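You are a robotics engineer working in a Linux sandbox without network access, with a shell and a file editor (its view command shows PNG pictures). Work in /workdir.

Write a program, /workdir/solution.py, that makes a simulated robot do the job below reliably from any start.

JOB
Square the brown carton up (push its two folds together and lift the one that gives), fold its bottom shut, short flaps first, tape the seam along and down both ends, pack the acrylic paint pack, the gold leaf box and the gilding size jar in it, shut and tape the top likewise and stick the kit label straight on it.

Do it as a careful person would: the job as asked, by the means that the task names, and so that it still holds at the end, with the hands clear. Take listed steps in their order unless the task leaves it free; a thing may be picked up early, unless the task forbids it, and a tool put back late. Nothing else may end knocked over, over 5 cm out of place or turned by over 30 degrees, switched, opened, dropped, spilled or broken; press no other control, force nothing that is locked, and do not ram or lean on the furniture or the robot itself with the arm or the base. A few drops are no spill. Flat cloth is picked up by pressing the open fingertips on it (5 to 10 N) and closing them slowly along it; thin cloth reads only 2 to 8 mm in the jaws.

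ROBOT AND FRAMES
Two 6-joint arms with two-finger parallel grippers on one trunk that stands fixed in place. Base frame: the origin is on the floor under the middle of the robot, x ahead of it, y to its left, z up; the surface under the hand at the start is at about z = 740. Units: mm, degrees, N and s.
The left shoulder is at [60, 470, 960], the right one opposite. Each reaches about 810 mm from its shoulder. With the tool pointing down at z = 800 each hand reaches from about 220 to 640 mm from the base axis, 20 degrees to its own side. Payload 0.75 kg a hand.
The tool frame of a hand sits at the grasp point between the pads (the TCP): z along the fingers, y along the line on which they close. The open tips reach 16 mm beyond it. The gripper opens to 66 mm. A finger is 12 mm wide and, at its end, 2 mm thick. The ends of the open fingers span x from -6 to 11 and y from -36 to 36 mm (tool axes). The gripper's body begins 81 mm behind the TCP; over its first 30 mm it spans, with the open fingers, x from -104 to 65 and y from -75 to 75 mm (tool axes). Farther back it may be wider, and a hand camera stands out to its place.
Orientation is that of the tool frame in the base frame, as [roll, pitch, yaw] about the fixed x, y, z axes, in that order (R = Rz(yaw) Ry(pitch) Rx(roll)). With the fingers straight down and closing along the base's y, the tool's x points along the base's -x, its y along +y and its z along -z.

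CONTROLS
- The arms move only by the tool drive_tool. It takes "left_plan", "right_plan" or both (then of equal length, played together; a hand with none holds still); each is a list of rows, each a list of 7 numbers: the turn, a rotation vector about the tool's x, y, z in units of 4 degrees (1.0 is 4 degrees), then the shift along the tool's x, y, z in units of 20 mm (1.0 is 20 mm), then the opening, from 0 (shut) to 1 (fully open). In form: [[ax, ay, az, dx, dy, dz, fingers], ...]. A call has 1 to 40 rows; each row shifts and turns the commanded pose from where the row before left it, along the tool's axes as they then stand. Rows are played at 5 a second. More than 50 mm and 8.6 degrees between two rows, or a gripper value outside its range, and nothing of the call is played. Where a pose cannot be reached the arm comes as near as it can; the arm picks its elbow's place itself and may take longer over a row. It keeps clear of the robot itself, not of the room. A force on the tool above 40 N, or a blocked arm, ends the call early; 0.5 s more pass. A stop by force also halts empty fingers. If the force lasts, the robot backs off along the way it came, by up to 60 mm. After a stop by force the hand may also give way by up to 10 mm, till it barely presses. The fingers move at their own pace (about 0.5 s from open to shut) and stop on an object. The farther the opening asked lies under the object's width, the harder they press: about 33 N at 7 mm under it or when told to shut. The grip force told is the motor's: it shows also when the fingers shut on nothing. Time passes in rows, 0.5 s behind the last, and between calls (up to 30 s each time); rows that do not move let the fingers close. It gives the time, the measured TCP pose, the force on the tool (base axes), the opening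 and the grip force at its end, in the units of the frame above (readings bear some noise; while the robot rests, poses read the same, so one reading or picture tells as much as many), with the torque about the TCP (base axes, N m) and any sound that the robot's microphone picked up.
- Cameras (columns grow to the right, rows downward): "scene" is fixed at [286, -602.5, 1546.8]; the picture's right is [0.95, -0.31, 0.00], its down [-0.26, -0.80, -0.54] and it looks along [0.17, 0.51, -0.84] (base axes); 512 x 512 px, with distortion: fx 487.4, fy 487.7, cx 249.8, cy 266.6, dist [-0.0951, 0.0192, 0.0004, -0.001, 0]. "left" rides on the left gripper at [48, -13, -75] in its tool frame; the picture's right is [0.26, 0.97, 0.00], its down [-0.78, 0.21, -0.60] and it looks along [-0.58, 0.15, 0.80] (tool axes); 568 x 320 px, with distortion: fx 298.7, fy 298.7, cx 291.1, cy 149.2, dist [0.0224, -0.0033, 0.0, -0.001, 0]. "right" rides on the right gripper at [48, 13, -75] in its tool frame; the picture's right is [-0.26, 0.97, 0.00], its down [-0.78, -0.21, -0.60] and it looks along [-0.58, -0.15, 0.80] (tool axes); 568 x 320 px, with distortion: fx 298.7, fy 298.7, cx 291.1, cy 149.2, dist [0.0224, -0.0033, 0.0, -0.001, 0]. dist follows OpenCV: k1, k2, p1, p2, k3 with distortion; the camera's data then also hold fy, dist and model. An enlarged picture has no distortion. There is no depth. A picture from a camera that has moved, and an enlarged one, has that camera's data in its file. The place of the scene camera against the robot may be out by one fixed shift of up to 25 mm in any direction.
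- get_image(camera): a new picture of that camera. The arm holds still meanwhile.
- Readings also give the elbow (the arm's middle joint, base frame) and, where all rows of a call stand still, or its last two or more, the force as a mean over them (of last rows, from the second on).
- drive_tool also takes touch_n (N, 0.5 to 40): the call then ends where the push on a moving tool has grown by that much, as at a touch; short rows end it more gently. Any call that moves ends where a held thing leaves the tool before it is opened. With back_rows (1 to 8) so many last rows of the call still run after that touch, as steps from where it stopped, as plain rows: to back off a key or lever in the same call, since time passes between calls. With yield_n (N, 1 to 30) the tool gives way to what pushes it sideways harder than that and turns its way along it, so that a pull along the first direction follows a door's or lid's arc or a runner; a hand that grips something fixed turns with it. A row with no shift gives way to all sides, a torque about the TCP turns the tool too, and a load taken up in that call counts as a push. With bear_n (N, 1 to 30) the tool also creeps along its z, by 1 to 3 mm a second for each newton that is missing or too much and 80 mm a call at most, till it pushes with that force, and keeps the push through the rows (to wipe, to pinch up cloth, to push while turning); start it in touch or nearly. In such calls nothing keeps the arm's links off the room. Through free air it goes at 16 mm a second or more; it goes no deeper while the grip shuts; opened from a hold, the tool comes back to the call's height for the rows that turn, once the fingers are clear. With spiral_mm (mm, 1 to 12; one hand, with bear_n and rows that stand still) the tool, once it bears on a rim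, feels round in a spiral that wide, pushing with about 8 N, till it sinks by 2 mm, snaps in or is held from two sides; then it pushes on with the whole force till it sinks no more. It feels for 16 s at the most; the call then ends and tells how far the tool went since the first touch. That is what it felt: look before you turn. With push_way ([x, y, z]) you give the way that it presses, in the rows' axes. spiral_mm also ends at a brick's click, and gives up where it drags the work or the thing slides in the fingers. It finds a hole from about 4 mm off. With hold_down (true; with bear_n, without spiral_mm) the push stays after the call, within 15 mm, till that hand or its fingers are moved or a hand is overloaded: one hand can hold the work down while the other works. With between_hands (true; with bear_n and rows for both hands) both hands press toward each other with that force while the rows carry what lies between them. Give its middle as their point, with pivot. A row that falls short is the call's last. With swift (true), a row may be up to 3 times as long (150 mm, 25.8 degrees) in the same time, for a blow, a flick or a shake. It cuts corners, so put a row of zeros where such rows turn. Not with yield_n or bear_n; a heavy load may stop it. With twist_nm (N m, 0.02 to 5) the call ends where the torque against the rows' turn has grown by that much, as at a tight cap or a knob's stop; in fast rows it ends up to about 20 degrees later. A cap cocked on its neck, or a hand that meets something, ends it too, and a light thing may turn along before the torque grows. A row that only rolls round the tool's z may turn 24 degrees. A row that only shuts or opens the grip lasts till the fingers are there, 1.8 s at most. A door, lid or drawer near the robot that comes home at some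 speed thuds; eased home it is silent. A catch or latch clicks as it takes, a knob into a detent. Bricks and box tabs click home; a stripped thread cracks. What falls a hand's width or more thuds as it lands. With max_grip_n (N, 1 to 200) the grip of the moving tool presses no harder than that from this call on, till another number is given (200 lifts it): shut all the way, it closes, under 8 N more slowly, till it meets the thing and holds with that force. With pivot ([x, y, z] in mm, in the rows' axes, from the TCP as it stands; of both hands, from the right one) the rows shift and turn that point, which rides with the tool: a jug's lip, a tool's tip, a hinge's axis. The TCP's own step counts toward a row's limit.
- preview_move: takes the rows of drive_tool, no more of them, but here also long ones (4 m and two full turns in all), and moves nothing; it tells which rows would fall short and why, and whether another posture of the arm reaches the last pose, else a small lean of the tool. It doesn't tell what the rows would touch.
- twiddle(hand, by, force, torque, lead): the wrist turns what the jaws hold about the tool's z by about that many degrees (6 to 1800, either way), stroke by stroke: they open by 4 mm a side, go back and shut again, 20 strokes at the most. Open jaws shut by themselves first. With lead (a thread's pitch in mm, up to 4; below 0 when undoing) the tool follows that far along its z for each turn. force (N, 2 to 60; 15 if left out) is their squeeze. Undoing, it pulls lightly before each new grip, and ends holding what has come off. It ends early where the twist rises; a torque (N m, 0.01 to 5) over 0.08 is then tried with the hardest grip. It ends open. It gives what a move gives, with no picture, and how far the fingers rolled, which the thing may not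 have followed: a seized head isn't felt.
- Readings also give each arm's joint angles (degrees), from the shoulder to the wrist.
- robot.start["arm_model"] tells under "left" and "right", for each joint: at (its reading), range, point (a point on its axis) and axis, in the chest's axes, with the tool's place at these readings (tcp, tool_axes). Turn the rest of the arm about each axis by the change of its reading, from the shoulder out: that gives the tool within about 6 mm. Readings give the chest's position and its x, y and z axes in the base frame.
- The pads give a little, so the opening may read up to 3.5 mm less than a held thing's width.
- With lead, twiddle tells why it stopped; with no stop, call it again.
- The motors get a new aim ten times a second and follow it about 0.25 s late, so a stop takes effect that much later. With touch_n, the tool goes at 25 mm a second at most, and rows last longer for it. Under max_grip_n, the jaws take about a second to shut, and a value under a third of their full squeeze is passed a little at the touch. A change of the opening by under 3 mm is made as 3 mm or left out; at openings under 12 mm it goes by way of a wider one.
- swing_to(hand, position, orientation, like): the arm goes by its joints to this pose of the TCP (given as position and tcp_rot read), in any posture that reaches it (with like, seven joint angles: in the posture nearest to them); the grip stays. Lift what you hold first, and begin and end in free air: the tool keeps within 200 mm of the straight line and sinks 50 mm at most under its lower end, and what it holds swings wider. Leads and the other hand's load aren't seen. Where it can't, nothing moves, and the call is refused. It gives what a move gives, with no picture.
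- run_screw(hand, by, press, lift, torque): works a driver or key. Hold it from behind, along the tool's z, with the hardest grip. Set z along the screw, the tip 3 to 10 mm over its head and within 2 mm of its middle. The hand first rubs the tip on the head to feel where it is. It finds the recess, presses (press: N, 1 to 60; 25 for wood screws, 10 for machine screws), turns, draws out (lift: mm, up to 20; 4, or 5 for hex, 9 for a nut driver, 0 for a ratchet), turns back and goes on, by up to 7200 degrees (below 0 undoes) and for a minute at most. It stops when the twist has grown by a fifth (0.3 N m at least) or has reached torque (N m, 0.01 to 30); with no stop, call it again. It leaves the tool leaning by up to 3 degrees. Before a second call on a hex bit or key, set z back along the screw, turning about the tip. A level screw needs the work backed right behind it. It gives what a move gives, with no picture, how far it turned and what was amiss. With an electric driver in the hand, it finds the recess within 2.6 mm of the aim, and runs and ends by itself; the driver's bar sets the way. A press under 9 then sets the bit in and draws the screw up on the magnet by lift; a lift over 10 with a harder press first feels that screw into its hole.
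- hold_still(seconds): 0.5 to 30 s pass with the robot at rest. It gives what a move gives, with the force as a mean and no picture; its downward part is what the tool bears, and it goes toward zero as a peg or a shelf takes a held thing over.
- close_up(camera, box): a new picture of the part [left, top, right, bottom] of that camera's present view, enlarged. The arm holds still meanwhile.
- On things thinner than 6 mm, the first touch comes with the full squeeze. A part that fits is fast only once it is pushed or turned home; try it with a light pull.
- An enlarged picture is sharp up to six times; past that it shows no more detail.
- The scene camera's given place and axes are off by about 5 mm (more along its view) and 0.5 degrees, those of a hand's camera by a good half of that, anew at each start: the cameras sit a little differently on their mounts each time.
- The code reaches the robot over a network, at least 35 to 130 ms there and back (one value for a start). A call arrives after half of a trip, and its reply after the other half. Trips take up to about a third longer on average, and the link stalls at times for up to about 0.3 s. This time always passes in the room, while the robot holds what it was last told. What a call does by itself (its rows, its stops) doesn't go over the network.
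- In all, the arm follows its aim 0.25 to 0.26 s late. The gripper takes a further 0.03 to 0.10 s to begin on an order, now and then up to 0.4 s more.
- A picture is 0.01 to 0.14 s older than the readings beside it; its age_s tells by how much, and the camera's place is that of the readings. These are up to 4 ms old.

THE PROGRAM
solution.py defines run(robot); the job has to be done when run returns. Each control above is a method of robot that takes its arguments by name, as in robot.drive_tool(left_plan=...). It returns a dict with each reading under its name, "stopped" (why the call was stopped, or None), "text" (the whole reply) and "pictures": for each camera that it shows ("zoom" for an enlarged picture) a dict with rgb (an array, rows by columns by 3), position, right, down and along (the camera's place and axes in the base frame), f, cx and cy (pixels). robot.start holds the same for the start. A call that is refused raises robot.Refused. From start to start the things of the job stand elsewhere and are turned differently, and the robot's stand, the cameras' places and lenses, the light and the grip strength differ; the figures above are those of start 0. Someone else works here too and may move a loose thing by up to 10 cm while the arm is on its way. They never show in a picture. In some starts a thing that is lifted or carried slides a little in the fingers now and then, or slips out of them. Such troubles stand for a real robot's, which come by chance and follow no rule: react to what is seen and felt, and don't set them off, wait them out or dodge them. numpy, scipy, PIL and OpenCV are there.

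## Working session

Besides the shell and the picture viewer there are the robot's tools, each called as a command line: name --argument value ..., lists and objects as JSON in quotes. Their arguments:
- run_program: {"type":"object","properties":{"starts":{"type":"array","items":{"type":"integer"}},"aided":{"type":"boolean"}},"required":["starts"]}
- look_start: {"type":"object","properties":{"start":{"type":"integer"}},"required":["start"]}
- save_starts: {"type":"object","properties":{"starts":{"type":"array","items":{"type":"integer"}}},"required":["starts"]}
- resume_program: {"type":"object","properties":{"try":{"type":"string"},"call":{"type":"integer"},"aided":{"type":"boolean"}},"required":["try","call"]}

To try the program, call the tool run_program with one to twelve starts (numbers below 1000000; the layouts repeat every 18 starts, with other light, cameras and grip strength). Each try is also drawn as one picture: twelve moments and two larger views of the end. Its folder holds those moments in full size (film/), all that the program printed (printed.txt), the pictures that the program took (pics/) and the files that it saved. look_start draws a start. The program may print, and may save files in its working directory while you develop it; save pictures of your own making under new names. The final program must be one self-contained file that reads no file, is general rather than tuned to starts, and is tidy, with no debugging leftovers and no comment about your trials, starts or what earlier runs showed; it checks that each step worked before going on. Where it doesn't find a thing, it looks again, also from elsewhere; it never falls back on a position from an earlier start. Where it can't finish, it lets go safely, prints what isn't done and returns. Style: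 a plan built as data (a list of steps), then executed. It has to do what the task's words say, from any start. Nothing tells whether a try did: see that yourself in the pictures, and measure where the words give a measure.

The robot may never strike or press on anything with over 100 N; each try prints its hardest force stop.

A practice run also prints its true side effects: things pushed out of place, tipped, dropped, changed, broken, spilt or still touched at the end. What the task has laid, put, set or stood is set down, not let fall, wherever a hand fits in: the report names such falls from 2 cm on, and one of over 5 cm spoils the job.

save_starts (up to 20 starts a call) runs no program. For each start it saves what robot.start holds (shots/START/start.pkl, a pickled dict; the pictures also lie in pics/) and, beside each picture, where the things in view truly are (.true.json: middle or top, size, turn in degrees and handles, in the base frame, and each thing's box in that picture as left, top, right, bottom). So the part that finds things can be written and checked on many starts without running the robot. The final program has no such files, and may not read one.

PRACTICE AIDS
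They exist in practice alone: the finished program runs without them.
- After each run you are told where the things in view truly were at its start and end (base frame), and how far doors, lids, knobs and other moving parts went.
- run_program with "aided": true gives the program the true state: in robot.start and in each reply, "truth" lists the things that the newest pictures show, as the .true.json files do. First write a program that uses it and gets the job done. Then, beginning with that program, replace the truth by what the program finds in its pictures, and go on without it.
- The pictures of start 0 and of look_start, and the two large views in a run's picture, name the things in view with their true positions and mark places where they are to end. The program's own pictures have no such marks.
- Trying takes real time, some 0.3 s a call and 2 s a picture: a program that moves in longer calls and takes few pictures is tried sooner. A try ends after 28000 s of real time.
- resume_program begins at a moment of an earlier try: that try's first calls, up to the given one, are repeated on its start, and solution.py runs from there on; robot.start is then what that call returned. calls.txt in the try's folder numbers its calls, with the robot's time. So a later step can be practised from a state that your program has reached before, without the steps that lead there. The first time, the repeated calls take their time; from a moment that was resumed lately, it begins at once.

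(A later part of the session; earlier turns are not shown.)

```bash
cd /workdir/src; sed -n 1,520p s5_steps.py
```

```text
# ---------------------------------------------------------------------------- shared moves

class Grasp(NamedTuple):
    """How a hand holds a thing."""
    arm: Arm
    pose: np.ndarray    # of the hand, in the thing's frame
    width: float
    opening: float      # with which the hand comes to the thing
    squeeze: float
    load: Load

    @property
    def holds(self):
        return abs(self.arm.width - self.width) < 4


class Job:
    """The robot at work, with what it knows and what it holds."""

    def __init__(self, robot):
        self.rig = Rig(robot)
        self.scene = Scene()
        self.eyes = Eyes(self.rig, self.scene)
        self.left, self.right = self.rig.arms
        self.held = None        # a thing in hand, the grasp, and the pose it was taken from
        self.retries = 0        # of the present step

    def begin(self, *tracks):
        """Bring the arms to the starts of their tracks."""
        for track in tracks:
            self.rig.travel(track.arm, track.rows[0, :6], self.scene.room(), track.rows[0, 6])

    def play(self, name, *tracks, **options):
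        self.rig.play(*(track[name] for track in tracks), **options)

    def close_in(self, *tracks):
        self.play("near", *tracks)
        self.rig.settle(*(track.arm for track in tracks))

    def approach(self, *tracks):
        self.begin(*tracks)
        self.close_in(*tracks)

    def reach(self, thing, plan, what, hands=2):
        """Plan a move, clear its way and bring the hands of its first tracks close to the thing;
        all over again if the thing then turns out to be elsewhere."""
        for attempt in range(6):
            move = feasible(plan(), what)
            if move.cartons and make_way(self, move):
                continue
            tracks = move.tracks[:hands]
            idle = self.rig.other(tracks[0].arm)
            if idle.is_free and ball_gaps(tracks[0].balls(), idle.body()).min() < (40 if hands == 2 else 150):
                self.eyes.rest(idle, origin(thing.pose))
            self.begin(*tracks)
            if self.eyes.confirm(thing, 2, attempt):
                self.close_in(*tracks)
                if self.eyes.confirm(thing, 5, attempt):
                    return move
                self.rig.play(*(track["near"].reversed() for track in tracks))
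            self.eyes.find(thing)
        raise Trouble(f"the {thing.name} does not stay in one place")

    def pick_up(self, thing, grasp, track):
        arm = grasp.arm
        self.play("in", track)
        require(np.linalg.norm(arm.miss) < 8, f"the hand does not get round the {thing.name}")
        self.play("shut", track, max_grip_n=grasp.squeeze)
        require(grasp.holds, f"the jaws have missed the {thing.name}")
        self.held = thing, grasp, arm.target @ invert(grasp.pose)
        arm.load, thing.pose = grasp.load, None
        self.play("lift", track)
        self.check_hold()

    def check_hold(self):
        thing, grasp, _ = self.held
        require(grasp.holds, f"the {thing.name} has slipped")

    def set_down(self, track):
        """Set down the thing in hand; returns its pose."""
        _, grasp, _ = self.held
        self.approach(track)
        self.check_hold()
        self.play("down", track)
        pose = grasp.arm.target @ invert(grasp.pose)
        self.held, grasp.arm.load = None, Load()
        self.play("open", track)
        self.play("leave", track)
        return pose

    def put_back(self):
        thing, grasp, home = self.held
        self.set_down(feasible(put_track(grasp, home, self.scene.room()), f"put the {thing.name} back"))
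        thing.pose = home

    def draw_back(self, arm, ways=((40, 40), (50, 0), (0, 50), (0, 0))):
        """Ease the hand's push, open it a little if it is empty, and take it up and back."""
        grip = arm.row[6] if arm.load.weight else min(1, (arm.width + 10) / JAWS)
        ways = ({"away": [Key(arm.target, grip, rows=3), Key(shift(z=up) @ arm.target @ back(out), grip)]}
                for up, out in ways)
        self.play("away", feasible(best_track(arm, ways, Room([]), start=arm.row), "draw back"))

    def let_go(self):
        """Put back what is in hand, free both hands, and look for what has slipped."""
        lost = None
        if self.held and self.held[1].arm.width < self.held[1].width - 4:
            lost, grasp, home = self.held
            lost.pose = shift(*(origin(grasp.arm.pose) - origin(home @ grasp.pose))[:2]) @ home
            self.held, grasp.arm.load = None, Load()
        for arm in (self.right, self.left):
            with suppress(Trouble):
                self.draw_back(arm)
                if self.held and self.held[1].arm is arm:
                    self.put_back()
        if lost:
            self.eyes.find(lost)


class Move(NamedTuple):
    """Tracks for the hands, and the shapes that the carton goes through meanwhile."""
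    tracks: tuple
    cartons: tuple = ()
    limit: float = AMPLE
    grasp: Grasp = None

    @property
    def spare(self):
        return min([self.limit] + [track.spare for track in self.tracks])

    def carton_balls(self):
        return np.array([as_balls(np.vstack([panel.dots(25) for panel in carton.boxes()]))
                         for carton in self.cartons])

    def heeding(self, room):
        """The move, rated also by how near the carton comes to the things in the room."""
        if self.spare <= 0:
            return self
        balls = self.carton_balls()
        gap = gaps(balls, room.boxes)
        return self._replace(limit=min(self.limit, gap.min() + max(0, AMPLE - gap[0]) - 1,
                                       room.loose_gaps(balls[1:] if len(balls) > 1 else balls).min() - 3))

    def touches(self, item):
        balls = [track.balls() for track in self.tracks] + [self.carton_balls()] * bool(self.cartons)
        return min(gaps(each, [item.box()]).min() for each in balls) < IN_THE_WAY


def best_track(arm, variants, room, **how):
    return best_of(Track(arm, legs, room, **how) for legs in variants)


def feasible(option, what):
    require(option is not None and option.spare > 0, f"no room or reach to {what}")
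    return option


def pick_track(grasp, poses, room, lift=80):
    """The best way to take a thing from above, as if it had one of these poses."""
    def legs(pose):
        def key(opening, up=0, **how):
            return Key(shift(z=up) @ pose @ grasp.pose, opening, **how)

        return {"near": [key(grasp.opening, 90), key(grasp.opening, 40)], "in": [key(grasp.opening, pace=10)],
                "shut": [key(0), key(0, rows=7)], "lift": [key(0, lift, pace=15)]}

    return best_track(grasp.arm, map(legs, poses), room)


def put_track(grasp, pose, room, clear=80):
    def key(opening, up=0, **how):
        return Key(shift(z=up) @ pose @ grasp.pose, opening, **how)

    held, loose = grasp.width / JAWS, min(1, (grasp.width + 10) / JAWS)
    legs = {"near": [key(held, clear), key(held, 14)], "down": [key(held, 1, pace=4)],
            "open": [key(loose, rows=3)], "leave": [key(loose, clear + 10, pace=15)]}
    track = Track(grasp.arm, legs, room, load=grasp.load)
    if track.rows is not None:
        track.rows[:track.spans["down"][-1].stop, 6] = 0
    return track


def work_room(scene):
    """The obstacles for work on the carton."""
    return Room(scene.boxes(scene.carton, *scene.items), [item.box() for item in scene.loose_items()])


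def make_way(job, *moves):
    """Set aside the loose items that lie in the way of these moves; tells if there were any."""
    for count in range(2 * len(job.scene.items)):
        blocking = [item for item in job.scene.loose_items() if any(m.touches(item) for m in moves)]
        if not blocking:
            return count > 0
        set_aside(job, blocking, moves)
    raise Trouble("things remain in the way")


# ---------------------------------------------------------------------------- moving the carton

class Hold(NamedTuple):
    """A hand on the carton: its pose (or one for each stage), opening and push in the carton's frame."""
    pose: np.ndarray
    grip: float
    push: np.ndarray
    friction: float = 0.0       # that the hand has to overcome on the way


def carrying(hold, way):
    """A hand that takes the carton along by pressing on it."""
    hands, pushes = way @ hold.pose, way[:, :3, :3] @ hold.push

    def key(stage, gap=0, lift=0, pressed=0, pull=NOWHERE, **how):
        return Key(shift(*(lift * Z - gap * unit(pushes[stage]))) @ hands[stage], hold.grip,
                   pressed * pushes[stage] + pull, **how)

    steps = np.diff(origin(hands), axis=0)
    pulls = hold.friction * steps / (np.linalg.norm(steps, axis=1, keepdims=True) + .1)
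    return {"near": [key(0, 30, 40), key(0, 15)],
            "take": [key(0, rows=3), key(0, pressed=1, rows=3)],
            "move": [key(stage, pressed=1, pull=pull, pace=12) for stage, pull in enumerate(pulls, 1)]
            + [key(-1, pressed=1)],
            "leave": [key(-1, rows=3), key(-1, 15), key(-1, 30, 40)]}


def carry_move(job, carton, way, left_ways, right_ways):
    """The best of each hand's ways to take the carton through the poses of `way`."""
    room = work_room(job.scene)
    move = Move((), tuple(replace(carton, pose=pose) for pose in way)).heeding(room)
    for arm, variants in ((job.left, left_ways), (job.right, right_ways)):
        if move.spare > 0:
            move = move._replace(tracks=move.tracks + (best_track(arm, variants, room),))
    return move


def carry(job, move, pinched):
    job.play("take", *move.tracks, max_grip_n=HARDEST)
    if pinched:
        check_pinch(*job.rig.arms)
    job.play("move", *move.tracks)
    job.rig.settle(*job.rig.arms, within=2.5)
    job.scene.carton = move.cartons[-1].upright()
    job.play("leave", *move.tracks)


def level_ways(first, last):
    """Ways along the table from one pose to the other; the turn and the sideways shift each come
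    all along, late or early."""
    shares = np.linspace(0, 1, 9)
    timings = [timing.clip(0, 1) for timing in (shares, (shares - .4) / .6, shares / .6)]
    for sideways, turned in itertools.product(timings, timings):
        way = blend(first, last, turned)
        way[:, :3, 3] = origin(first) + np.c_[shares, sideways, shares] * (origin(last) - origin(first))
        yield way


def drag_move(job, carton, goal):
    """Both hands press on the flat carton and take it along."""
    def ways(side, spots, way):
        for (dip, toward), (x, y) in itertools.product(((58, 70), (50, 50), (50, 90), (38, 65)), spots):
            hand = invert(carton.pose) @ carton.base @ shift(x, y, 14) @ aim(-side * toward, dip)
            yield carrying(Hold(hand, 0, -8 * Y, 4), way)

    return best_of(carry_move(job, carton, way, ways(1, ((-20, 50), (-90, 50), (-90, -30), (-100, 80)), way),
                              ways(-1, ((-20, -190), (-90, -190)), way))
                   for way in level_ways(carton.pose, goal.pose))


def tow_move(job, carton, goal):
    """Each hand sets a long flap of the open carton upright and draws it along the table."""
    def legs(side, style, way):
        wall = NEAR if side > 0 else FAR
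        first, last = carton.flaps[0, wall], goal.flaps[0, wall]

        def key(pose, angle, grip=0, out=0, **how):
            return Key(flap_grip(pose, side, angle, *style) @ back(out), grip, **how)

        start, end = way[0], way[-1]
        bends = np.r_[np.linspace(first, last + (last - first) * .8, 8), last]
        return {"near": [key(start, first, .6, 55), key(start, first, .6, 35)],
                "take": [key(start, first, .6, pace=10), key(start, first), key(start, first, rows=5)],
                "move": [key(start, angle, rows=3) for angle in bends]
                + [key(pose, last, pace=12) for pose in way[1:]],
                "leave": [key(end, last, .5, rows=3), key(end, last, .5, 55)]}

    return best_of(carry_move(job, goal, way, *([legs(side, style, way) for style in FLAP_STYLES]
                                                for side in (1, -1)))
                   for way in level_ways(carton.pose, goal.pose))


def lift_move(job, carton, goal):
    """Both hands squeeze the short walls, lift the carton and set it down as the goal has it."""
    start, end = carton.pose, goal.pose
    swivel = wrap(heading(end) - heading(start))
    tip = turn_of(invert(rot_z(swivel) @ start) @ end)[0]
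    shares = np.linspace(0, 1, 9)
    poses = rot_z(shares * swivel) @ start @ rot_x(shares * tip)
    poses[:, :3, 3] = origin(blend(start, end, np.minimum(2 * shares, 1)))
    poses[:, 2, 3] = TABLE + 180 if abs(tip) > 45 else start[2, 3] + 20
    ups = [pose[2, :3].round() for pose in (start, end)]
    spot = np.clip(ups[0] + ups[1], -1, 1) * (0, 24, 28)
    left = math.copysign(1, start[1, 0])
    way = np.array([start, *poses, end])

    def ways(side):
        level = shift(*(spot + side * (LENGTH / 2 + 6) * X)) @ aim(90 + 90 * side, 0)
        for *leans, roll in itertools.product((0, 16, -16), (0, 16, -16), (0, 180)):
            hands = level @ rot_y(np.interp(np.r_[0, shares, 1], (0, 1), leans)) @ rot_z(roll)
            yield carrying(Hold(hands, .72, -side * 8 * X), way)

    return carry_move(job, carton, way, ways(left), ways(-left))


def relocate(job, mover, goals, work, what):
    """Bring the carton to the first of the goals that leaves room for `work`."""
    def option(goal):
        planned = work(job, goal.upright())
        if planned.spare <= 0:
            return planned, planned
        move = mover(job, job.scene.carton, goal)
        return move._replace(limit=min(move.limit, planned.spare)), planned

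    move, planned = best_of(map(option, goals), lambda pair: pair[0].spare)
    make_way(job, feasible(move, what), planned)
    goal = move.cartons[-1]
    move = job.reach(job.scene.carton, lambda: mover(job, job.scene.carton, goal), what)
    carry(job, move, pinched=mover is tow_move)


def turning_places(scene):
    nearest = max(355, scene.near_edge + 85)
    return [(x, y, toward) for toward in (90, 102) for x in (nearest, nearest + 25)
            for y in (-100, -60, -140, -20, -180)]


def sealing_places(scene):
    nearest = max(370, scene.near_edge + 80)
    return [(x, y, toward) for toward in (126, 123, 129, 120) for x in (nearest, nearest + 15)
            for y in (-145, -130, -160)]


def packing_places(scene):
    nearest = max(335, scene.near_edge + 65)
    return [(x, y, toward) for x in (nearest, nearest + 20) for y in (-20, 10, -50, 40) for toward in (90, 102)]


def tip_move(job, carton, places):
    return best_of(lift_move(job, carton, carton.tipped().moved_to(*p)) for p in places)


def set_carton(job, standing, places, work):
    """Set the carton down at one of the places, standing or lying as asked. If that takes a quarter
    turn, its top goes away from the robot."""
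    carton = job.scene.carton
    turned = carton if carton.stands == standing else carton.tipped()
    relocate(job, lift_move, [turned.moved_to(*p) for p in places(job.scene)], work, "turn the carton")


def standing_move(job, carton):
    return tip_move(job, carton, packing_places(job.scene)[:6])


# ---------------------------------------------------------------------------- squaring up

OVERBEND = 132.0
SQUEEZES = (.12, .4, .72, 1)
RISE = ((4, 25), (6, 25), (11, 18), (20, 10), (30, 6), (45, 4), (60, 3), (75, 3), (88, 3))


def rise_from(shear):
    """The squeeze to begin with, and the angles between the walls on the way up, with theirs."""
    return np.interp(shear, *np.transpose(RISE)), [stage for stage in RISE if stage[0] > min(shear, 80)]


def backing_legs(carton, roll):
    base, (squeeze, rise) = carton.base, rise_from(carton.shear)

    def key(push=0, angle=carton.shear, off=0, up=0, **how):
        dip = 54 - max(0, angle - 40) * .17
        return Key(base @ shift(0, LENGTH / 2 + 1 + off, 2 + up) @ aim(-80, dip, roll), 0,
                   -push * base[:3, 1] - min(push, 2) * Z, **how)

    return {"near": [key(off=20, up=60), key(off=16, up=13)],
            "down": [key(off=3, rows=4)],
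            "squeeze": [key(share * squeeze, rows=2) for share in SQUEEZES],
            "lift": [key(force, angle, rows=3) for angle, force in rise],
            "leave": [key(angle=88), key(angle=88, off=60, up=60), key(angle=40, off=130, up=170)]}


def lifting_legs(carton, height, dip, roll):
    """The fingertip meets the fold at that height over the table."""
    base, (squeeze, rise) = carton.base, rise_from(carton.shear)

    def key(angle=carton.shear, push=0, press=0, out=0, off=0, up=0, **how):
        radius, low = WIDTH + out, np.interp(angle, (11, 30), (height - 5.2, 4.5))
        spot = shift(0, -LENGTH / 2 - 3 - off - radius * cos(angle), low + radius * sin(angle) + up)
        return Key(base @ spot @ aim(80, np.interp(angle, (11, 45), (dip, 54)), roll), 0,
                   push * base[:3, 1] - press * Z, **how)

    return {"near": [key(off=12, up=55), key(off=10, up=8)],
            "down": [key(off=1, rows=4)],
            "squeeze": [key(push=share * squeeze, off=-2, rows=2) for share in SQUEEZES],
            "lift": [key(angle, force, rows=3) for angle, force in rise],
            "hold": [key(88, 3, 10, rows=3)],
            "bend": [key(angle, 0, press, rows=3)
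                     for angle, press in ((100, 10), (110, 8), (120, 6), (OVERBEND, 4))],
            "leave": [key(angle, out=1 + (OVERBEND - angle) / 10) for angle in range(130, 75, -4)]
            + [key(60, out=25, up=65)]}


def square_move(job, carton):
    """The left hand backs the left fold; the right one pushes the other fold in, up and over."""
    room = work_room(job.scene)
    cartons = tuple(Carton.lying(carton.base, angle) for angle in (FLAT, 45, 90, 110, OVERBEND))
    clear = Move((), cartons).heeding(room)
    if clear.spare <= 0:
        return clear
    height = (6.5, 4.5, 8)[job.retries % 3]
    return clear._replace(tracks=(
        best_track(job.left, (backing_legs(carton, roll) for roll in (80, -100)), room),
        best_track(job.right, (lifting_legs(carton, height, dip, roll)
                               for dip in (54, 66) for roll in (-80, 100)), room)))


def erecting_move(job, carton):
    """The move to square the carton up, rated also by whether it can then be stood up."""
    move = square_move(job, carton)
    if move.spare <= 0:
        return move
    stood = tip_move(job, Carton.lying(carton.base, 90), sealing_places(job.scene)[:2])
    return move._replace(limit=min(move.limit, stood.spare))


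def lay_carton_ready(job):
    nearest = max(335, job.scene.near_edge + 75)
    places = sorted(itertools.product(nearest + vec(0, 20, 40, 60), range(-260, -19, 20),
                                      range(-24, 25, 12)),
                    key=lambda p: math.hypot(p[0] - 385, p[1] + 125, 4 * p[2]))
    relocate(job, drag_move, [Carton.lying(shift(x, y, TABLE) @ rot_z(a), FLAT) for x, y, a in places],
             erecting_move, "square the carton")


def square_carton(job):
    carton = job.scene.carton
    left, right = job.reach(carton, lambda: square_move(job, carton), "square the carton").tracks
    job.play("down", left, right)
    job.rig.settle(*job.rig.arms, within=.7)
    job.play("squeeze", left, right)
    require(all(arm.miss @ unit(arm.push) > -12 for arm in job.rig.arms), "a finger has slipped off its fold")
    job.play("lift", left, right)
    job.scene.carton = Carton.lying(carton.base, 90)
    job.play("hold", right)
    job.play("leave", left)
    job.play("bend", right)
    job.rig.wait(8)
    job.play("leave", right)


# ---------------------------------------------------------------------------- flaps

SHORT_REST = 76.0
HARDEST = 200       # squeeze


def short_flap_move(job, carton):
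    """Each hand pushes its short flap in and well past flat, so that it stays nearly flat."""
    way = ((15, 60, 0), (30, 60, 1), (45, 60, 2), (60, 58, 2), (75, 55, 3),
           (90, 52, 3), (105, 48, 4), (120, 44, 4), (130, 42, 5))

    def legs(end, dip):
        first = min(carton.flaps[0, LEFT if end > 0 else RIGHT], 0)

        def key(angle, radius, force=0, out=0, up=0, rows=1):
            flap = carton.pose @ shift(end * LENGTH / 2, 15, SHORT_HINGE) @ rot_y(-end * angle)
            done = np.clip((angle - 30) / 80, 0, 1)
            pose = carton.pose @ rot_x(-5 * done) @ aim(90 + 90 * end, dip + (64 - dip) * done, 90 * end)
            pose[:3, 3] = place(flap, (end * (5.5 + out), 0, radius)) + up * Z
            return Key(pose, 0, -end * force * flap[:3, 0], rows=rows)

        return {"near": [key(first, 60, out=25 - first, up=40), key(first, 60, out=22)],
                "fold": [key(*point, rows=3) for point in ((first, 60), (first / 2, 60), *way)],
                "leave": [key(angle, radius, out=3, rows=2) for angle, radius, _ in way[:3:-1]]
                + [key(45, 60, out=70)]}

    room = work_room(job.scene)
    return Move(tuple(best_track(arm, (legs(arm.side, dip) for dip in (40, 50, 58)), room)
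                      for arm in job.rig.arms))


def fold_short_flaps(job):
    carton = job.scene.carton
    move = job.reach(carton, lambda: short_flap_move(job, carton), "fold the short flaps")
    job.play("fold", *move.tracks)
    job.scene.carton = carton.with_flaps((LEFT, RIGHT), SHORT_REST)
    job.rig.wait(20)
    job.play("leave", *move.tracks)


def top_of(carton):
    return carton.pose @ shift(z=LONG_HINGE)


FLAP_STYLES = list(itertools.product((28, 45, 60), (180, 0)))


def flap_grip(pose, side, angle, pitch, roll):
    """The hand on a long flap's side edge: on the near flap from the left (side 1) or on the far
    one from the right (side -1)."""
    return (pose @ shift(0, side * WIDTH / 2, LONG_HINGE) @ rot_x(side * angle)
            @ shift(side * 84, side * CARD / 2, 52) @ aim(90 + 90 * side, pitch, roll))


def long_flap_legs(carton, side, last, pitch, roll, from_above):
    first = carton.flaps[0, NEAR if side > 0 else FAR]

    def key(angle, grip, out=0, up=0, **how):
        return Key(shift(z=up) @ flap_grip(carton.pose, side, angle, pitch, roll) @ back(out), grip, **how)

    return {"near": [key(first, .5, *((0, off - 5) if from_above else (off, 0))) for off in (55, 40)],
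            "in": [key(first, .5, pace=10)],
            "shut": [key(first, 0), key(first, 0, rows=5)],
            "fold": [key(angle, 0) for angle in np.linspace(first, last, 18)[1:]],
```

```bash
cd /workdir/src; sed -n 520,1001p s5_steps.py
```

```text
            "fold": [key(angle, 0) for angle in np.linspace(first, last, 18)[1:]],
            "leave": [key(last, .22, rows=3), key(last, .22, 55)]}


def closing_move(job, carton):
    """Tracks to hold the short flaps, fold the near and the far flap and cover both."""
    top, room = top_of(carton), work_room(job.scene)

    def holding(up, press=0, dip=90, **how):
        return Key(top @ shift(0, -25, up) @ aim(-90, dip), 1, -press * Z, **how)

    def covering(across, up, press=0, grip=1, rows=4):
        return Key(top @ shift(62, across, up) @ aim(168, 48), grip, -press * Z, rows=rows)

    above = holding(100, dip=72)
    hold = {"near": [above, holding(35)], "press": [holding(-9, 2, pace=8)],
            "leave": [holding(35, pace=15), above]}
    cover = {"near": [covering(10, 100), covering(10, 75, rows=1)],
             "catch": [covering(10, 52), covering(7, 38, 1), covering(2, 27, 2)],
             "press": [covering(-2, 12, 5), covering(-2, 6, 12), covering(-2, 9, 24, .8, 5)]}
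    near, far = (best_track(arm, (long_flap_legs(carton, arm.side, last, *style, from_above)
                                  for from_above in (False, True) for style in FLAP_STYLES), room)
                 for arm, last in ((job.left, 76), (job.right, 66)))
    return Move((Track(job.right, hold, room), near, far, Track(job.left, cover, room)))


def check_pinch(*arms):
    require(all(1 < arm.width < 6 for arm in arms), "the jaws have missed a flap")


def fold_long_flaps(job):
    """The left hand stays on the flaps, which would spring open without it."""
    scene = job.scene

    def fold(track, wall, angle):
        job.play("in", track)
        job.play("shut", track, max_grip_n=HARDEST)
        check_pinch(track.arm)
        job.play("fold", track)
        scene.carton = scene.carton.with_flaps([wall], angle)

    def plan():
        """Long flaps that lean in already keep the short ones down."""
        tracks = closing_move(job, scene.carton).tracks
        return Move(tracks[1:] if scene.carton.flaps[0, [NEAR, FAR]].max() > 25 else tracks)

    *holds, near, far, cover = job.reach(scene.carton, plan, "fold the long flaps").tracks
    for hold in holds:
        job.play("press", hold)
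    fold(near, NEAR, 76)
    scene.carton = scene.carton.with_flaps((LEFT, RIGHT), 88)
    for hold in holds:
        job.play("leave", hold)
    job.approach(far)
    fold(far, FAR, 66)
    job.play("leave", near)
    scene.carton = scene.carton.with_flaps([NEAR], 45)
    job.approach(cover)
    job.play("catch", cover)
    job.play("leave", far)
    job.play("press", cover)
    scene.carton = scene.carton.with_flaps(range(4), 90)


def cover_flaps(job):
    """Set the left hand on flaps that are shut."""
    cover = feasible(closing_move(job, job.scene.carton).tracks[-1], "hold the flaps down")
    job.approach(cover)
    job.play("catch", cover)
    job.play("press", cover)


SPREAD, SPREAD_REST = -70.0, -32.0


def spread_move(job, carton, walls):
    """The hands push two opposite flaps outward from within, one against the other."""
    angles = np.linspace(0, SPREAD, 8)

    def legs(side, wall, dip, roll):
        def key(angle, force=0, off=0, up=0, **how):
            flap = carton.with_flaps([wall], angle).boxes()[3 * wall + 1].pose
            pose = carton.pose @ aim(90 + 90 * side, dip, roll)
            pose[:3, 3] = place(flap, (0, CARD / 2 + 6 + off, 15)) + up * Z
            return Key(pose, 0, -force * flap[:3, 1], **how)

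        return {"near": [key(0, off=14, up=70), key(0, off=14)],
                "spread": [key(angle, min(7, -angle / 7), rows=3) for angle in angles],
                "leave": [key(angle, off=3, rows=2) for angle in angles[:2:-1]]
                + [key(angles[3], off=12, up=70)]}

    room = work_room(job.scene)
    styles = ((62, 0), (62, 180)) if NEAR in walls else ((78, 90), (78, -90))
    return Move(tuple(best_track(arm, (legs(arm.side, wall, *style) for style in styles), room)
                      for arm, wall in zip(job.rig.arms, walls)),
                tuple(carton.with_flaps(walls, angle) for angle in angles[::2])).heeding(room)


def spread_flaps(job, walls):
    carton = job.scene.carton
    move = job.reach(carton, lambda: spread_move(job, carton, walls), "spread the flaps")
    job.play("spread", *move.tracks)
    job.scene.carton = carton.with_flaps(walls, SPREAD_REST)
    job.rig.wait(5)
    job.play("leave", *move.tracks)


# ---------------------------------------------------------------------------- taping

# The angle between fingers and handle: for taping, and once the gun has sagged in a weak grip.
GUN_DIP, SAGGED_DIP = 55.0, 35.0
TAB = 36.0      # how far down each end the roller goes


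def gun_grip(dip):
    """The hand in the gun's frame. The pads' middle is on the handle's axis, or else the gun
    would swivel whenever it yields in the jaws."""
    return shift(-40, -18, 0) @ aim(0, dip, 180) @ shift(z=14)


def gun_grasp(arm, dip):
    sagged, gun = invert(gun_grip(SAGGED_DIP)), invert(gun_grip(GUN_DIP))
    load = Load(np.vstack([place_balls(each, GUN_BALLS) for each in (sagged, gun)]),
                GUN_WEIGHT, place(gun, (5, -10, 0)), place(gun, ROLLER))
    return Grasp(arm, gun_grip(dip), 21.8, .55, HARDEST, load)


def yielding_path(arm, poses, joints, point, axle):
    """Refine a joint path so that `point` of the hand keeps to its way, while the hand's turn
    gives a little, most about `axle`, to carry the wrist smoothly through its straight posture."""
    wanted, axles = place(poses, [point])[:, 0], poses[:, :3, :3] @ axle
    stiffness = np.eye(3) / .7 + axles[:, :, None] * axles[:, None] * (1 / 3 - 1 / .7)
    smooth = (vec(.3, .3, .3, 1, .3, 1) / 6) ** 2

    def assess(joints):
        links = arm.links(joints)
        spot, axes = place(links[:, 5], [point])[:, 0], arm.axes(links)
        turned = np.einsum("nij,nj->ni", stiffness, turn_of(links[:, 5] @ invert(poses)))
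        errors = np.hstack([(spot - wanted) * 10, turned])
        slopes = np.concatenate([10 * np.radians(np.cross(axes, spot[:, None] - origin(links))),
                                 axes @ stiffness], -1)
        return (errors ** 2).sum() + (smooth * np.diff(joints, axis=0) ** 2).sum(), errors, slopes

    damping, (cost, errors, slopes) = 1.0, assess(joints)
    for _ in range(60):
        steps = np.pad(np.diff(joints, axis=0), ((1, 1), (0, 0)))
        gradient = np.einsum("nij,nj->ni", slopes, errors) + smooth * (steps[:-1] - steps[1:])
        blocks = slopes @ np.swapaxes(slopes, 1, 2) + np.diag(2 * smooth + damping)
        bands = np.zeros((7, len(joints), 6))
        bands[6] = -smooth
        for k in range(6):
            bands[k, :, :6 - k] = np.diagonal(blocks, -k, 1, 2)
        trial = joints - solveh_banded(bands.reshape(7, -1), gradient.ravel(), lower=True).reshape(-1, 6)
        result = assess(trial)
        if result[0] < cost:
            settled = np.abs(trial - joints).max() < .02
            joints, (cost, errors, slopes), damping = trial, result, max(damping / 3, 1e-3)
            if settled:
                break
        else:
            damping *= 5
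    return joints, np.abs(errors).max()


def stroke_solver(grip):
    point, axle = place(invert(grip), ROLLER), grip[2, :3]

    def solver(arm, poses):
        plain = arm.solve(poses)
        exact = [arm.follow(poses, first) for first in plain[:, 0]]
        paths = [path for path in exact if np.abs(path[:, 4]).min() > 25]
        if paths:
            return paths
        for twist in (90, -90):
            guess = plain[0] * (1, 1, 1, 0, 0, 0) + (0, 0, 0, twist, 0, 0)
            rest = invert(arm.hand(guess)) @ poses
            guess[:, 4] = azimuth(rest[:, [2, 0], 2].T)
            rest = rot_y(-guess[:, 4]) @ rest
            guess[:, 5] = np.unwrap(arm.sense[5] * azimuth(rest[:, :2, 0].T), period=360)
            exact.append(guess)
        refined = [yielding_path(arm, poses, guess, point, axle) for guess in exact]
        return [path for path, error in refined if error < 4] or exact[:2]

    return solver


def stroke_legs(carton, grip, bite):
    """The gun's nose is laid against the near wall, which undoes any sag. The roller then goes up
    the right end, along the seam and down the left end, and the gun tips forward to cut the tape.

    The gun yields in the jaws, so the roller is aimed `bite` deep into the ends; at the left end,
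    the yielding takes it lower and nearer than it is aimed.
    """
    top, corner = top_of(carton) @ shift(z=CARD / 2), LENGTH / 2 + CARD
    side = corner + ROLLER_RADIUS

    def key(along, up, slant, push=0, press=0, across=0, aside=0, **how):
        gun = top @ shift(along, across, up) @ rot_y(-slant) @ rot_x(-90) @ shift(*-ROLLER)
        return Key(gun @ grip, 0, top[:3, :3] @ (push, -aside, -press), **how)

    def seating(off, up=-20, along=-80, **how):
        return key(along, up, -85, across=WIDTH / 2 + CARD + GUN_HEIGHT + ROLLER[2] + off, **how)

    def left_end(slant, push=5, away=-bite):
        blade = (rot_y(-slant) @ rot_x(-90))[0, :3] @ (BLADE - ROLLER)
        up = np.interp(slant, (-155, -120), (18, 10)) - TAB
        return key(corner + max(ROLLER_RADIUS, -blade) + away, up, slant, -push, across=-6, pace=3)

    rising = bite + 5 - side
    return {
        "near": [seating(82, 30), seating(74)],
        "seat": [seating(0, aside=1, pace=6), seating(0, aside=1, rows=3)],
        "round": [seating(20), seating(20, along=-side - 35), key(-side - 35, -30, -85, across=40),
                  key(-side - 20, -TAB, -85)],
        "start": [key(-side, -TAB, -85, pace=6), key(rising, -TAB, -85, 8, rows=6),
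                  key(rising, -6, -90, 8, pace=4)]
        + [key(along - corner, up, -90, push, press, rows=2) for along, up, push, press in (
            (0, 8, 3, 0), (1, 15, 2, 0), (3, 21, 1, 0), (11, 20, 0, 0), (16, 14, 0, 8))]
        + [key(-50, ROLLER_RADIUS, -89, 1, 8, pace=6), key(0, ROLLER_RADIUS, -94, 0, 8, pace=8)],
        "finish": [key(30, ROLLER_RADIUS, -95, 2, 8, pace=8)]
        + [key(*point, pace=4) for point in (
            (corner - 4, ROLLER_RADIUS, -130, 2, 5), (corner + 8, 11, -136, 2, 4), (side + 6, 2, -142, 1, 2),
            (side + 4, -6, -146, 0, 2), (side - bite, -10, -155, -5, 2, -6))]
        + [left_end(slant) for slant in range(-155, -117, 3)],
        "leave": [left_end(-118, 0, 40)._replace(pace=8), key(side + 45, 20, -115)]}


def stroke_track(job, carton):
    grip, scene = gun_grip(GUN_DIP), job.scene
    return Track(job.right, stroke_legs(carton, grip, 7 + 3 * job.retries),
                 scene.room(scene.carton, scene.gun, *scene.items),
                 load=Load(place_balls(invert(grip), GUN_BALLS)), solver=stroke_solver(grip))


def steadying(carton):
    def key(up, press=0, **how):
        return Key(top_of(carton) @ shift(60, -58, up) @ aim(126, 46), 0, -press * Z, **how)

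    return {"near": [key(40), key(30)], "press": [key(9), key(9, 26, rows=5)],
            "leave": [key(9, rows=3), key(40)]}


def sealing_move(job, carton):
    """All that it takes to shut and tape the carton where it stands, to rate the place."""
    tracks = closing_move(job, carton).tracks + short_flap_move(job, carton).tracks
    if Move(tracks).spare > 0:
        turned = carton.pose @ rot_z(-5)
        tracks += (Track(job.left, steadying(carton.at(turned)), work_room(job.scene)),
                   stroke_track(job, carton.at(shift(5, 15) @ turned)))
    return Move(tracks, (carton,)).heeding(work_room(job.scene))


def tape_shows(job, arm):
    """Whether tape shows along the arm's half of the seam and down its end of the carton."""
    top, end = top_of(job.scene.carton), arm.side * (LENGTH / 2 + CARD)
    stations = [(end, -12), (end, -30)] + [(arm.side * along, CARD / 2) for along in (10, 50, 90)]
    points = place(top, [(x, y + dy, z) for x, z in stations for y in (0, -52, 52)
                         for dy in (-5, 0, 5)]).reshape(-1, 3, 3, 3)
    found = np.zeros(len(stations), bool)
    for picture in job.eyes.inspect(arm, place(top, (end, 0, -15)), top[:3, :3] @ (arm.side, 0, .7)):
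        warmth = picture.warmth(points).mean(-1)
        found |= warmth[:, 0] > np.fmax(warmth[:, 1], warmth[:, 2]) + .12
        if found.all():
            return True
    return False


def tape_seam(job):
    scene, gun = job.scene, job.scene.gun

    def option(dip):
        grasp = gun_grasp(job.right, dip)
        handle = shift(*origin(grasp.pose))
        askew = (gun.pose @ handle @ rot_z(turn) @ invert(handle) for turn in (0, 6, -6, 12, -12))
        return Move((pick_track(grasp, askew, scene.room(gun), 100),), grasp=grasp)

    if job.left.is_free:
        cover_flaps(job)
    steady = feasible(Track(job.left, steadying(scene.carton), work_room(scene)), "hold the carton")
    stroke = feasible(stroke_track(job, scene.carton), "tape the seam")
    move = job.reach(gun, lambda: best_of(map(option, (GUN_DIP, 50, 46))), "take the tape gun", hands=1)
    job.pick_up(gun, move.grasp, move.tracks[0])
    job.approach(stroke)
    job.check_hold()
    job.play("seat", stroke)
    job.play("round", stroke)
    job.rig.settle(job.right)
    job.play("start", stroke)
    job.draw_back(job.left, [(50, 0)])
    job.approach(steady)
    job.play("press", steady)
    job.play("finish", stroke)
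    job.play("leave", stroke)
    job.put_back()
    job.play("leave", steady)
    job.eyes.find(scene.carton)
    require(all(tape_shows(job, arm) for arm in job.rig.arms), "the tape does not cover the seam and both ends")
    scene.seams += 1


def tow_to_sealing(job):
    carton = job.scene.carton.with_flaps((NEAR, FAR), -8)
    relocate(job, tow_move, [carton.moved_to(*p) for p in sealing_places(job.scene)], sealing_move,
             "shut and tape the carton")


# ---------------------------------------------------------------------------- the items

ITEM_GRIP, ITEM_BITE = 10.0, 14.0       # squeeze, and how far the fingertips reach down the sides
SNUG = 6.0      # how much nearer to other things than a hand an item may come


def item_grasps(arm, item, turns=(0,), tilts=(0, 14, -14, 26, -26)):
    """Ways to hold the item with the jaws across its width."""
    points = item.box(np.eye(4)).dots(28)
    room_along = (item.size[0] - item.size[1]) / 3
    for tilt, turn, along in itertools.product(tilts, turns, sorted({0, room_along, -room_along}, key=abs)):
        grip = shift(along, 0, item.size[2] - ITEM_BITE) @ aim(turn, 90 - tilt)
        held = place(invert(grip), points)
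        yield Grasp(arm, grip, item.size[1] - 1, 1.0, ITEM_GRIP, Load(as_balls(held, -SNUG), 1.0, held.mean(0)))


def item_pick(scene, item, grasp):
    """The best way to the item. A round one may be taken from any side; any one may be taken a
    little askew, as it rocks into line with the jaws."""
    turns, held = (0, 180) if item.turns else range(0, 360, 30), shift(*origin(grasp.pose))
    poses = (item.pose @ rot_z(turn) @ held @ rot_x(lean) @ invert(held) for lean in (0, 8, -8) for turn in turns)
    return pick_track(grasp, poses, scene.room(item))


def move_item(job, item, plan, what):
    """Pick the item up and set it down, as the two tracks of the plan have it; returns its pose."""
    move = job.reach(item, plan, what, hands=1)
    job.pick_up(item, move.grasp, move.tracks[0])
    return job.set_down(move.tracks[1])


def free_poses(scene, item, moves):
    """Poses on the left of the table in which the item is easy to take and out of the moves' way."""
    obstacles = scene.room(item).boxes
    for y, x, turn in itertools.product(np.arange(scene.left_edge - 38, 100, -25),
                                        np.arange(scene.near_edge + 40, 580, 25), (0, 180, 90, 270)):
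        pose = shift(x, y, TABLE) @ rot_z(turn)
        foot = as_balls(item.box(pose).dots(20))
        if (foot[:, 0].min() > scene.near_edge + 12 and foot[:, 1].max() < scene.left_edge - 10
                and gaps(foot, obstacles) > 30 and not any(move.touches(item.at(pose)) for move in moves)):
            yield pose


def aside_move(job, item, moves):
    def option(grasp):
        move = Move((item_pick(job.scene, item, grasp),), grasp=grasp)
        if move.spare <= 0:
            return move
        put = best_of(put_track(grasp, pose, job.scene.room(item)) for pose in free_poses(job.scene, item, moves))
        return move._replace(tracks=move.tracks + (put,)) if put else move._replace(limit=0)

    return best_of(map(option, item_grasps(job.left, item, tilts=(0, 14, -14, 26, -26, 40, -40))), patience=3)


def set_aside(job, items, moves):
    """Move one of the items to a free spot."""
    item = best_of(items, lambda each: aside_move(job, each, moves).spare)
    pose = move_item(job, item, lambda: aside_move(job, item, moves), f"set the {item.name} aside")
    item.pose = shift(*pose[:2, 3], TABLE) @ rot_z(heading(pose))
    job.eyes.find(item)


def slot_puts(job, carton, item, slots):
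    """Grasps, and tracks that set the item down in one of the slots, leaning away from the end wall."""
    packed = job.scene.packed_boxes(carton)
    above_floor = [panel for i, panel in enumerate(carton.boxes()) if i % 3 < 2]
    room = Room(job.scene.boxes(carton, item) + above_floor + packed)
    slots = [slot for slot in slots if gaps(as_balls(item.box(carton.pose @ slot).dots(20)), packed) > 0]
    for lean, grasp, slot in itertools.product((9, 14), item_grasps(job.left, item, (0, 180)), slots):
        edge = math.copysign(item.size[1] / 2, slot[0, 3])
        leaning = slot @ shift(y=edge) @ rot_x(-math.copysign(lean, edge)) @ shift(y=-edge)
        yield grasp, put_track(grasp, carton.pose @ leaning, room, clear=140)


def packing_move(job, carton):
    """All that it takes to spread the flaps and reach every slot, to rate the place."""
    moves = [spread_move(job, carton, walls) for walls in ((NEAR, FAR), (LEFT, RIGHT))]
    move = Move(sum((m.tracks for m in moves), ()), (carton.with_flaps(range(4), SPREAD),),
                min(m.limit for m in moves))
    spread = carton.with_flaps(range(4), SPREAD_REST)
    for item in job.scene.loose_items():
        if move.spare > 0:
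            put = best_of((track for _, track in slot_puts(job, spread, item, item.slots[-1:])), patience=0)
            move = move._replace(limit=min(move.limit, AMPLE if put.spare > 2 else put.spare))
    return move


def pack_item(job, index):
    scene = job.scene
    item, carton = scene.items[index], scene.carton

    def option(grasp, put):
        return Move((item_pick(scene, item, grasp), put) if put.spare > 0 else (put,), grasp=grasp)

    def plan():
        return best_of(itertools.starmap(option, slot_puts(job, carton, item, item.slots)))

    job.eyes.rest(job.right, origin(carton.pose))
    if plan().spare <= 0:
        set_aside(job, [item], [])
    spot = origin(invert(carton.pose) @ move_item(job, item, plan, f"pack the {item.name}"))
    item.slot = min(item.slots, key=lambda slot: np.linalg.norm(origin(slot) - spot))


# ---------------------------------------------------------------------------- the label

LABEL_BITE, LABEL_ACROSS = 14.0, 31.0


def peeling_legs(feeder, pinch):
    def key(ahead, up, grip=0, dip=22, **how):
        return Key(feeder @ shift(LABEL_EDGE + LABEL_BITE + ahead, 0, FEEDER_HEIGHT + up)
                   @ rot_y(dip) @ pinch, grip, **how)

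    return {"near": [key(-60, 60, .45), key(-35, 8, .45)], "in": [key(0, 3, .45, pace=8)],
            "shut": [key(0, 5), key(0, 5, rows=5)],
            "peel": [key(6, 16, dip=34, pace=4), key(18, 40, dip=45, pace=4),
                     key(36, 78, dip=45, pace=4), key(36, 130, dip=45, pace=8)]}


def laying_legs(spot, pinch):
    """The label's far end touches first; the hand then comes down in an arc about that end."""
    free = LABEL_LENGTH - LABEL_BITE - 2

    def key(angle, grip=0, out=0, up=0, **how):
        tip = shift(LABEL_LENGTH / 2 - free * cos(angle) - out, 0, free * sin(angle) + up)
        return Key(spot @ tip @ rot_y(28) @ pinch, grip, **how)

    return {"near": [key(41, up=50), key(41, up=18)],
            "lay": [key(41, pace=3)] + [key(angle, rows=2) for angle in range(35, 4, -5)],
            "leave": [key(5, .2, up=6, rows=4), key(5, .2, 22, 6, pace=3), key(5, .2, 60, 40)]}


def dabbing_legs(spot, dip):
    def dab(along):
        def key(up, press=0, **how):
            return Key(spot @ shift(along, 0, up) @ aim(180, dip), .6, -press * Z, **how)

        return [key(25), key(5, pace=8), key(5, 12, rows=4), key(5, rows=2), key(25), key(60)]

    first = dab(42)
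    return {"near": [first[5], first[0]], "press": first[1:3],
            "dab": first[3:5] + [key for along in (14, -14, -42) for key in dab(along)[:5]]
            + dab(-42)[5:]}


def label_move(job, spot):
    room = work_room(job.scene)
    sheet = np.array([(x, y, 0) for x in (0, 50, 100) for y in (-38, 38)], float)
    dab = best_track(job.right, (dabbing_legs(spot, dip) for dip in (58, 50, 68)), room)

    def option(pinch):
        return Move((Track(job.left, peeling_legs(job.scene.feeder.pose, pinch), job.scene.room(job.scene.feeder)),
                     Track(job.left, laying_legs(spot, pinch), room,
                           load=Load(as_balls(place(invert(pinch), sheet), 10))), dab))

    return best_of(option(aim(skew, 0, roll)) for skew in (0, -15, 15, -30, -45) for roll in (90, -90))


def stick_label(job):
    spot = top_of(job.scene.carton) @ shift(0, LABEL_ACROSS, CARD / 2) @ rot_z(180)
    peel, lay, dab = job.reach(
        job.scene.feeder, lambda: label_move(job, spot), "stick the label on", hands=1).tracks
    job.play("in", peel)
    job.play("shut", peel, max_grip_n=HARDEST)
    job.play("peel", peel)
    job.left.load = lay.load
    job.approach(lay)
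    job.play("lay", lay)
    job.left.load = Load()
    job.approach(dab)
    job.play("press", dab)
    job.play("leave", lay)
    job.play("dab", dab)
```

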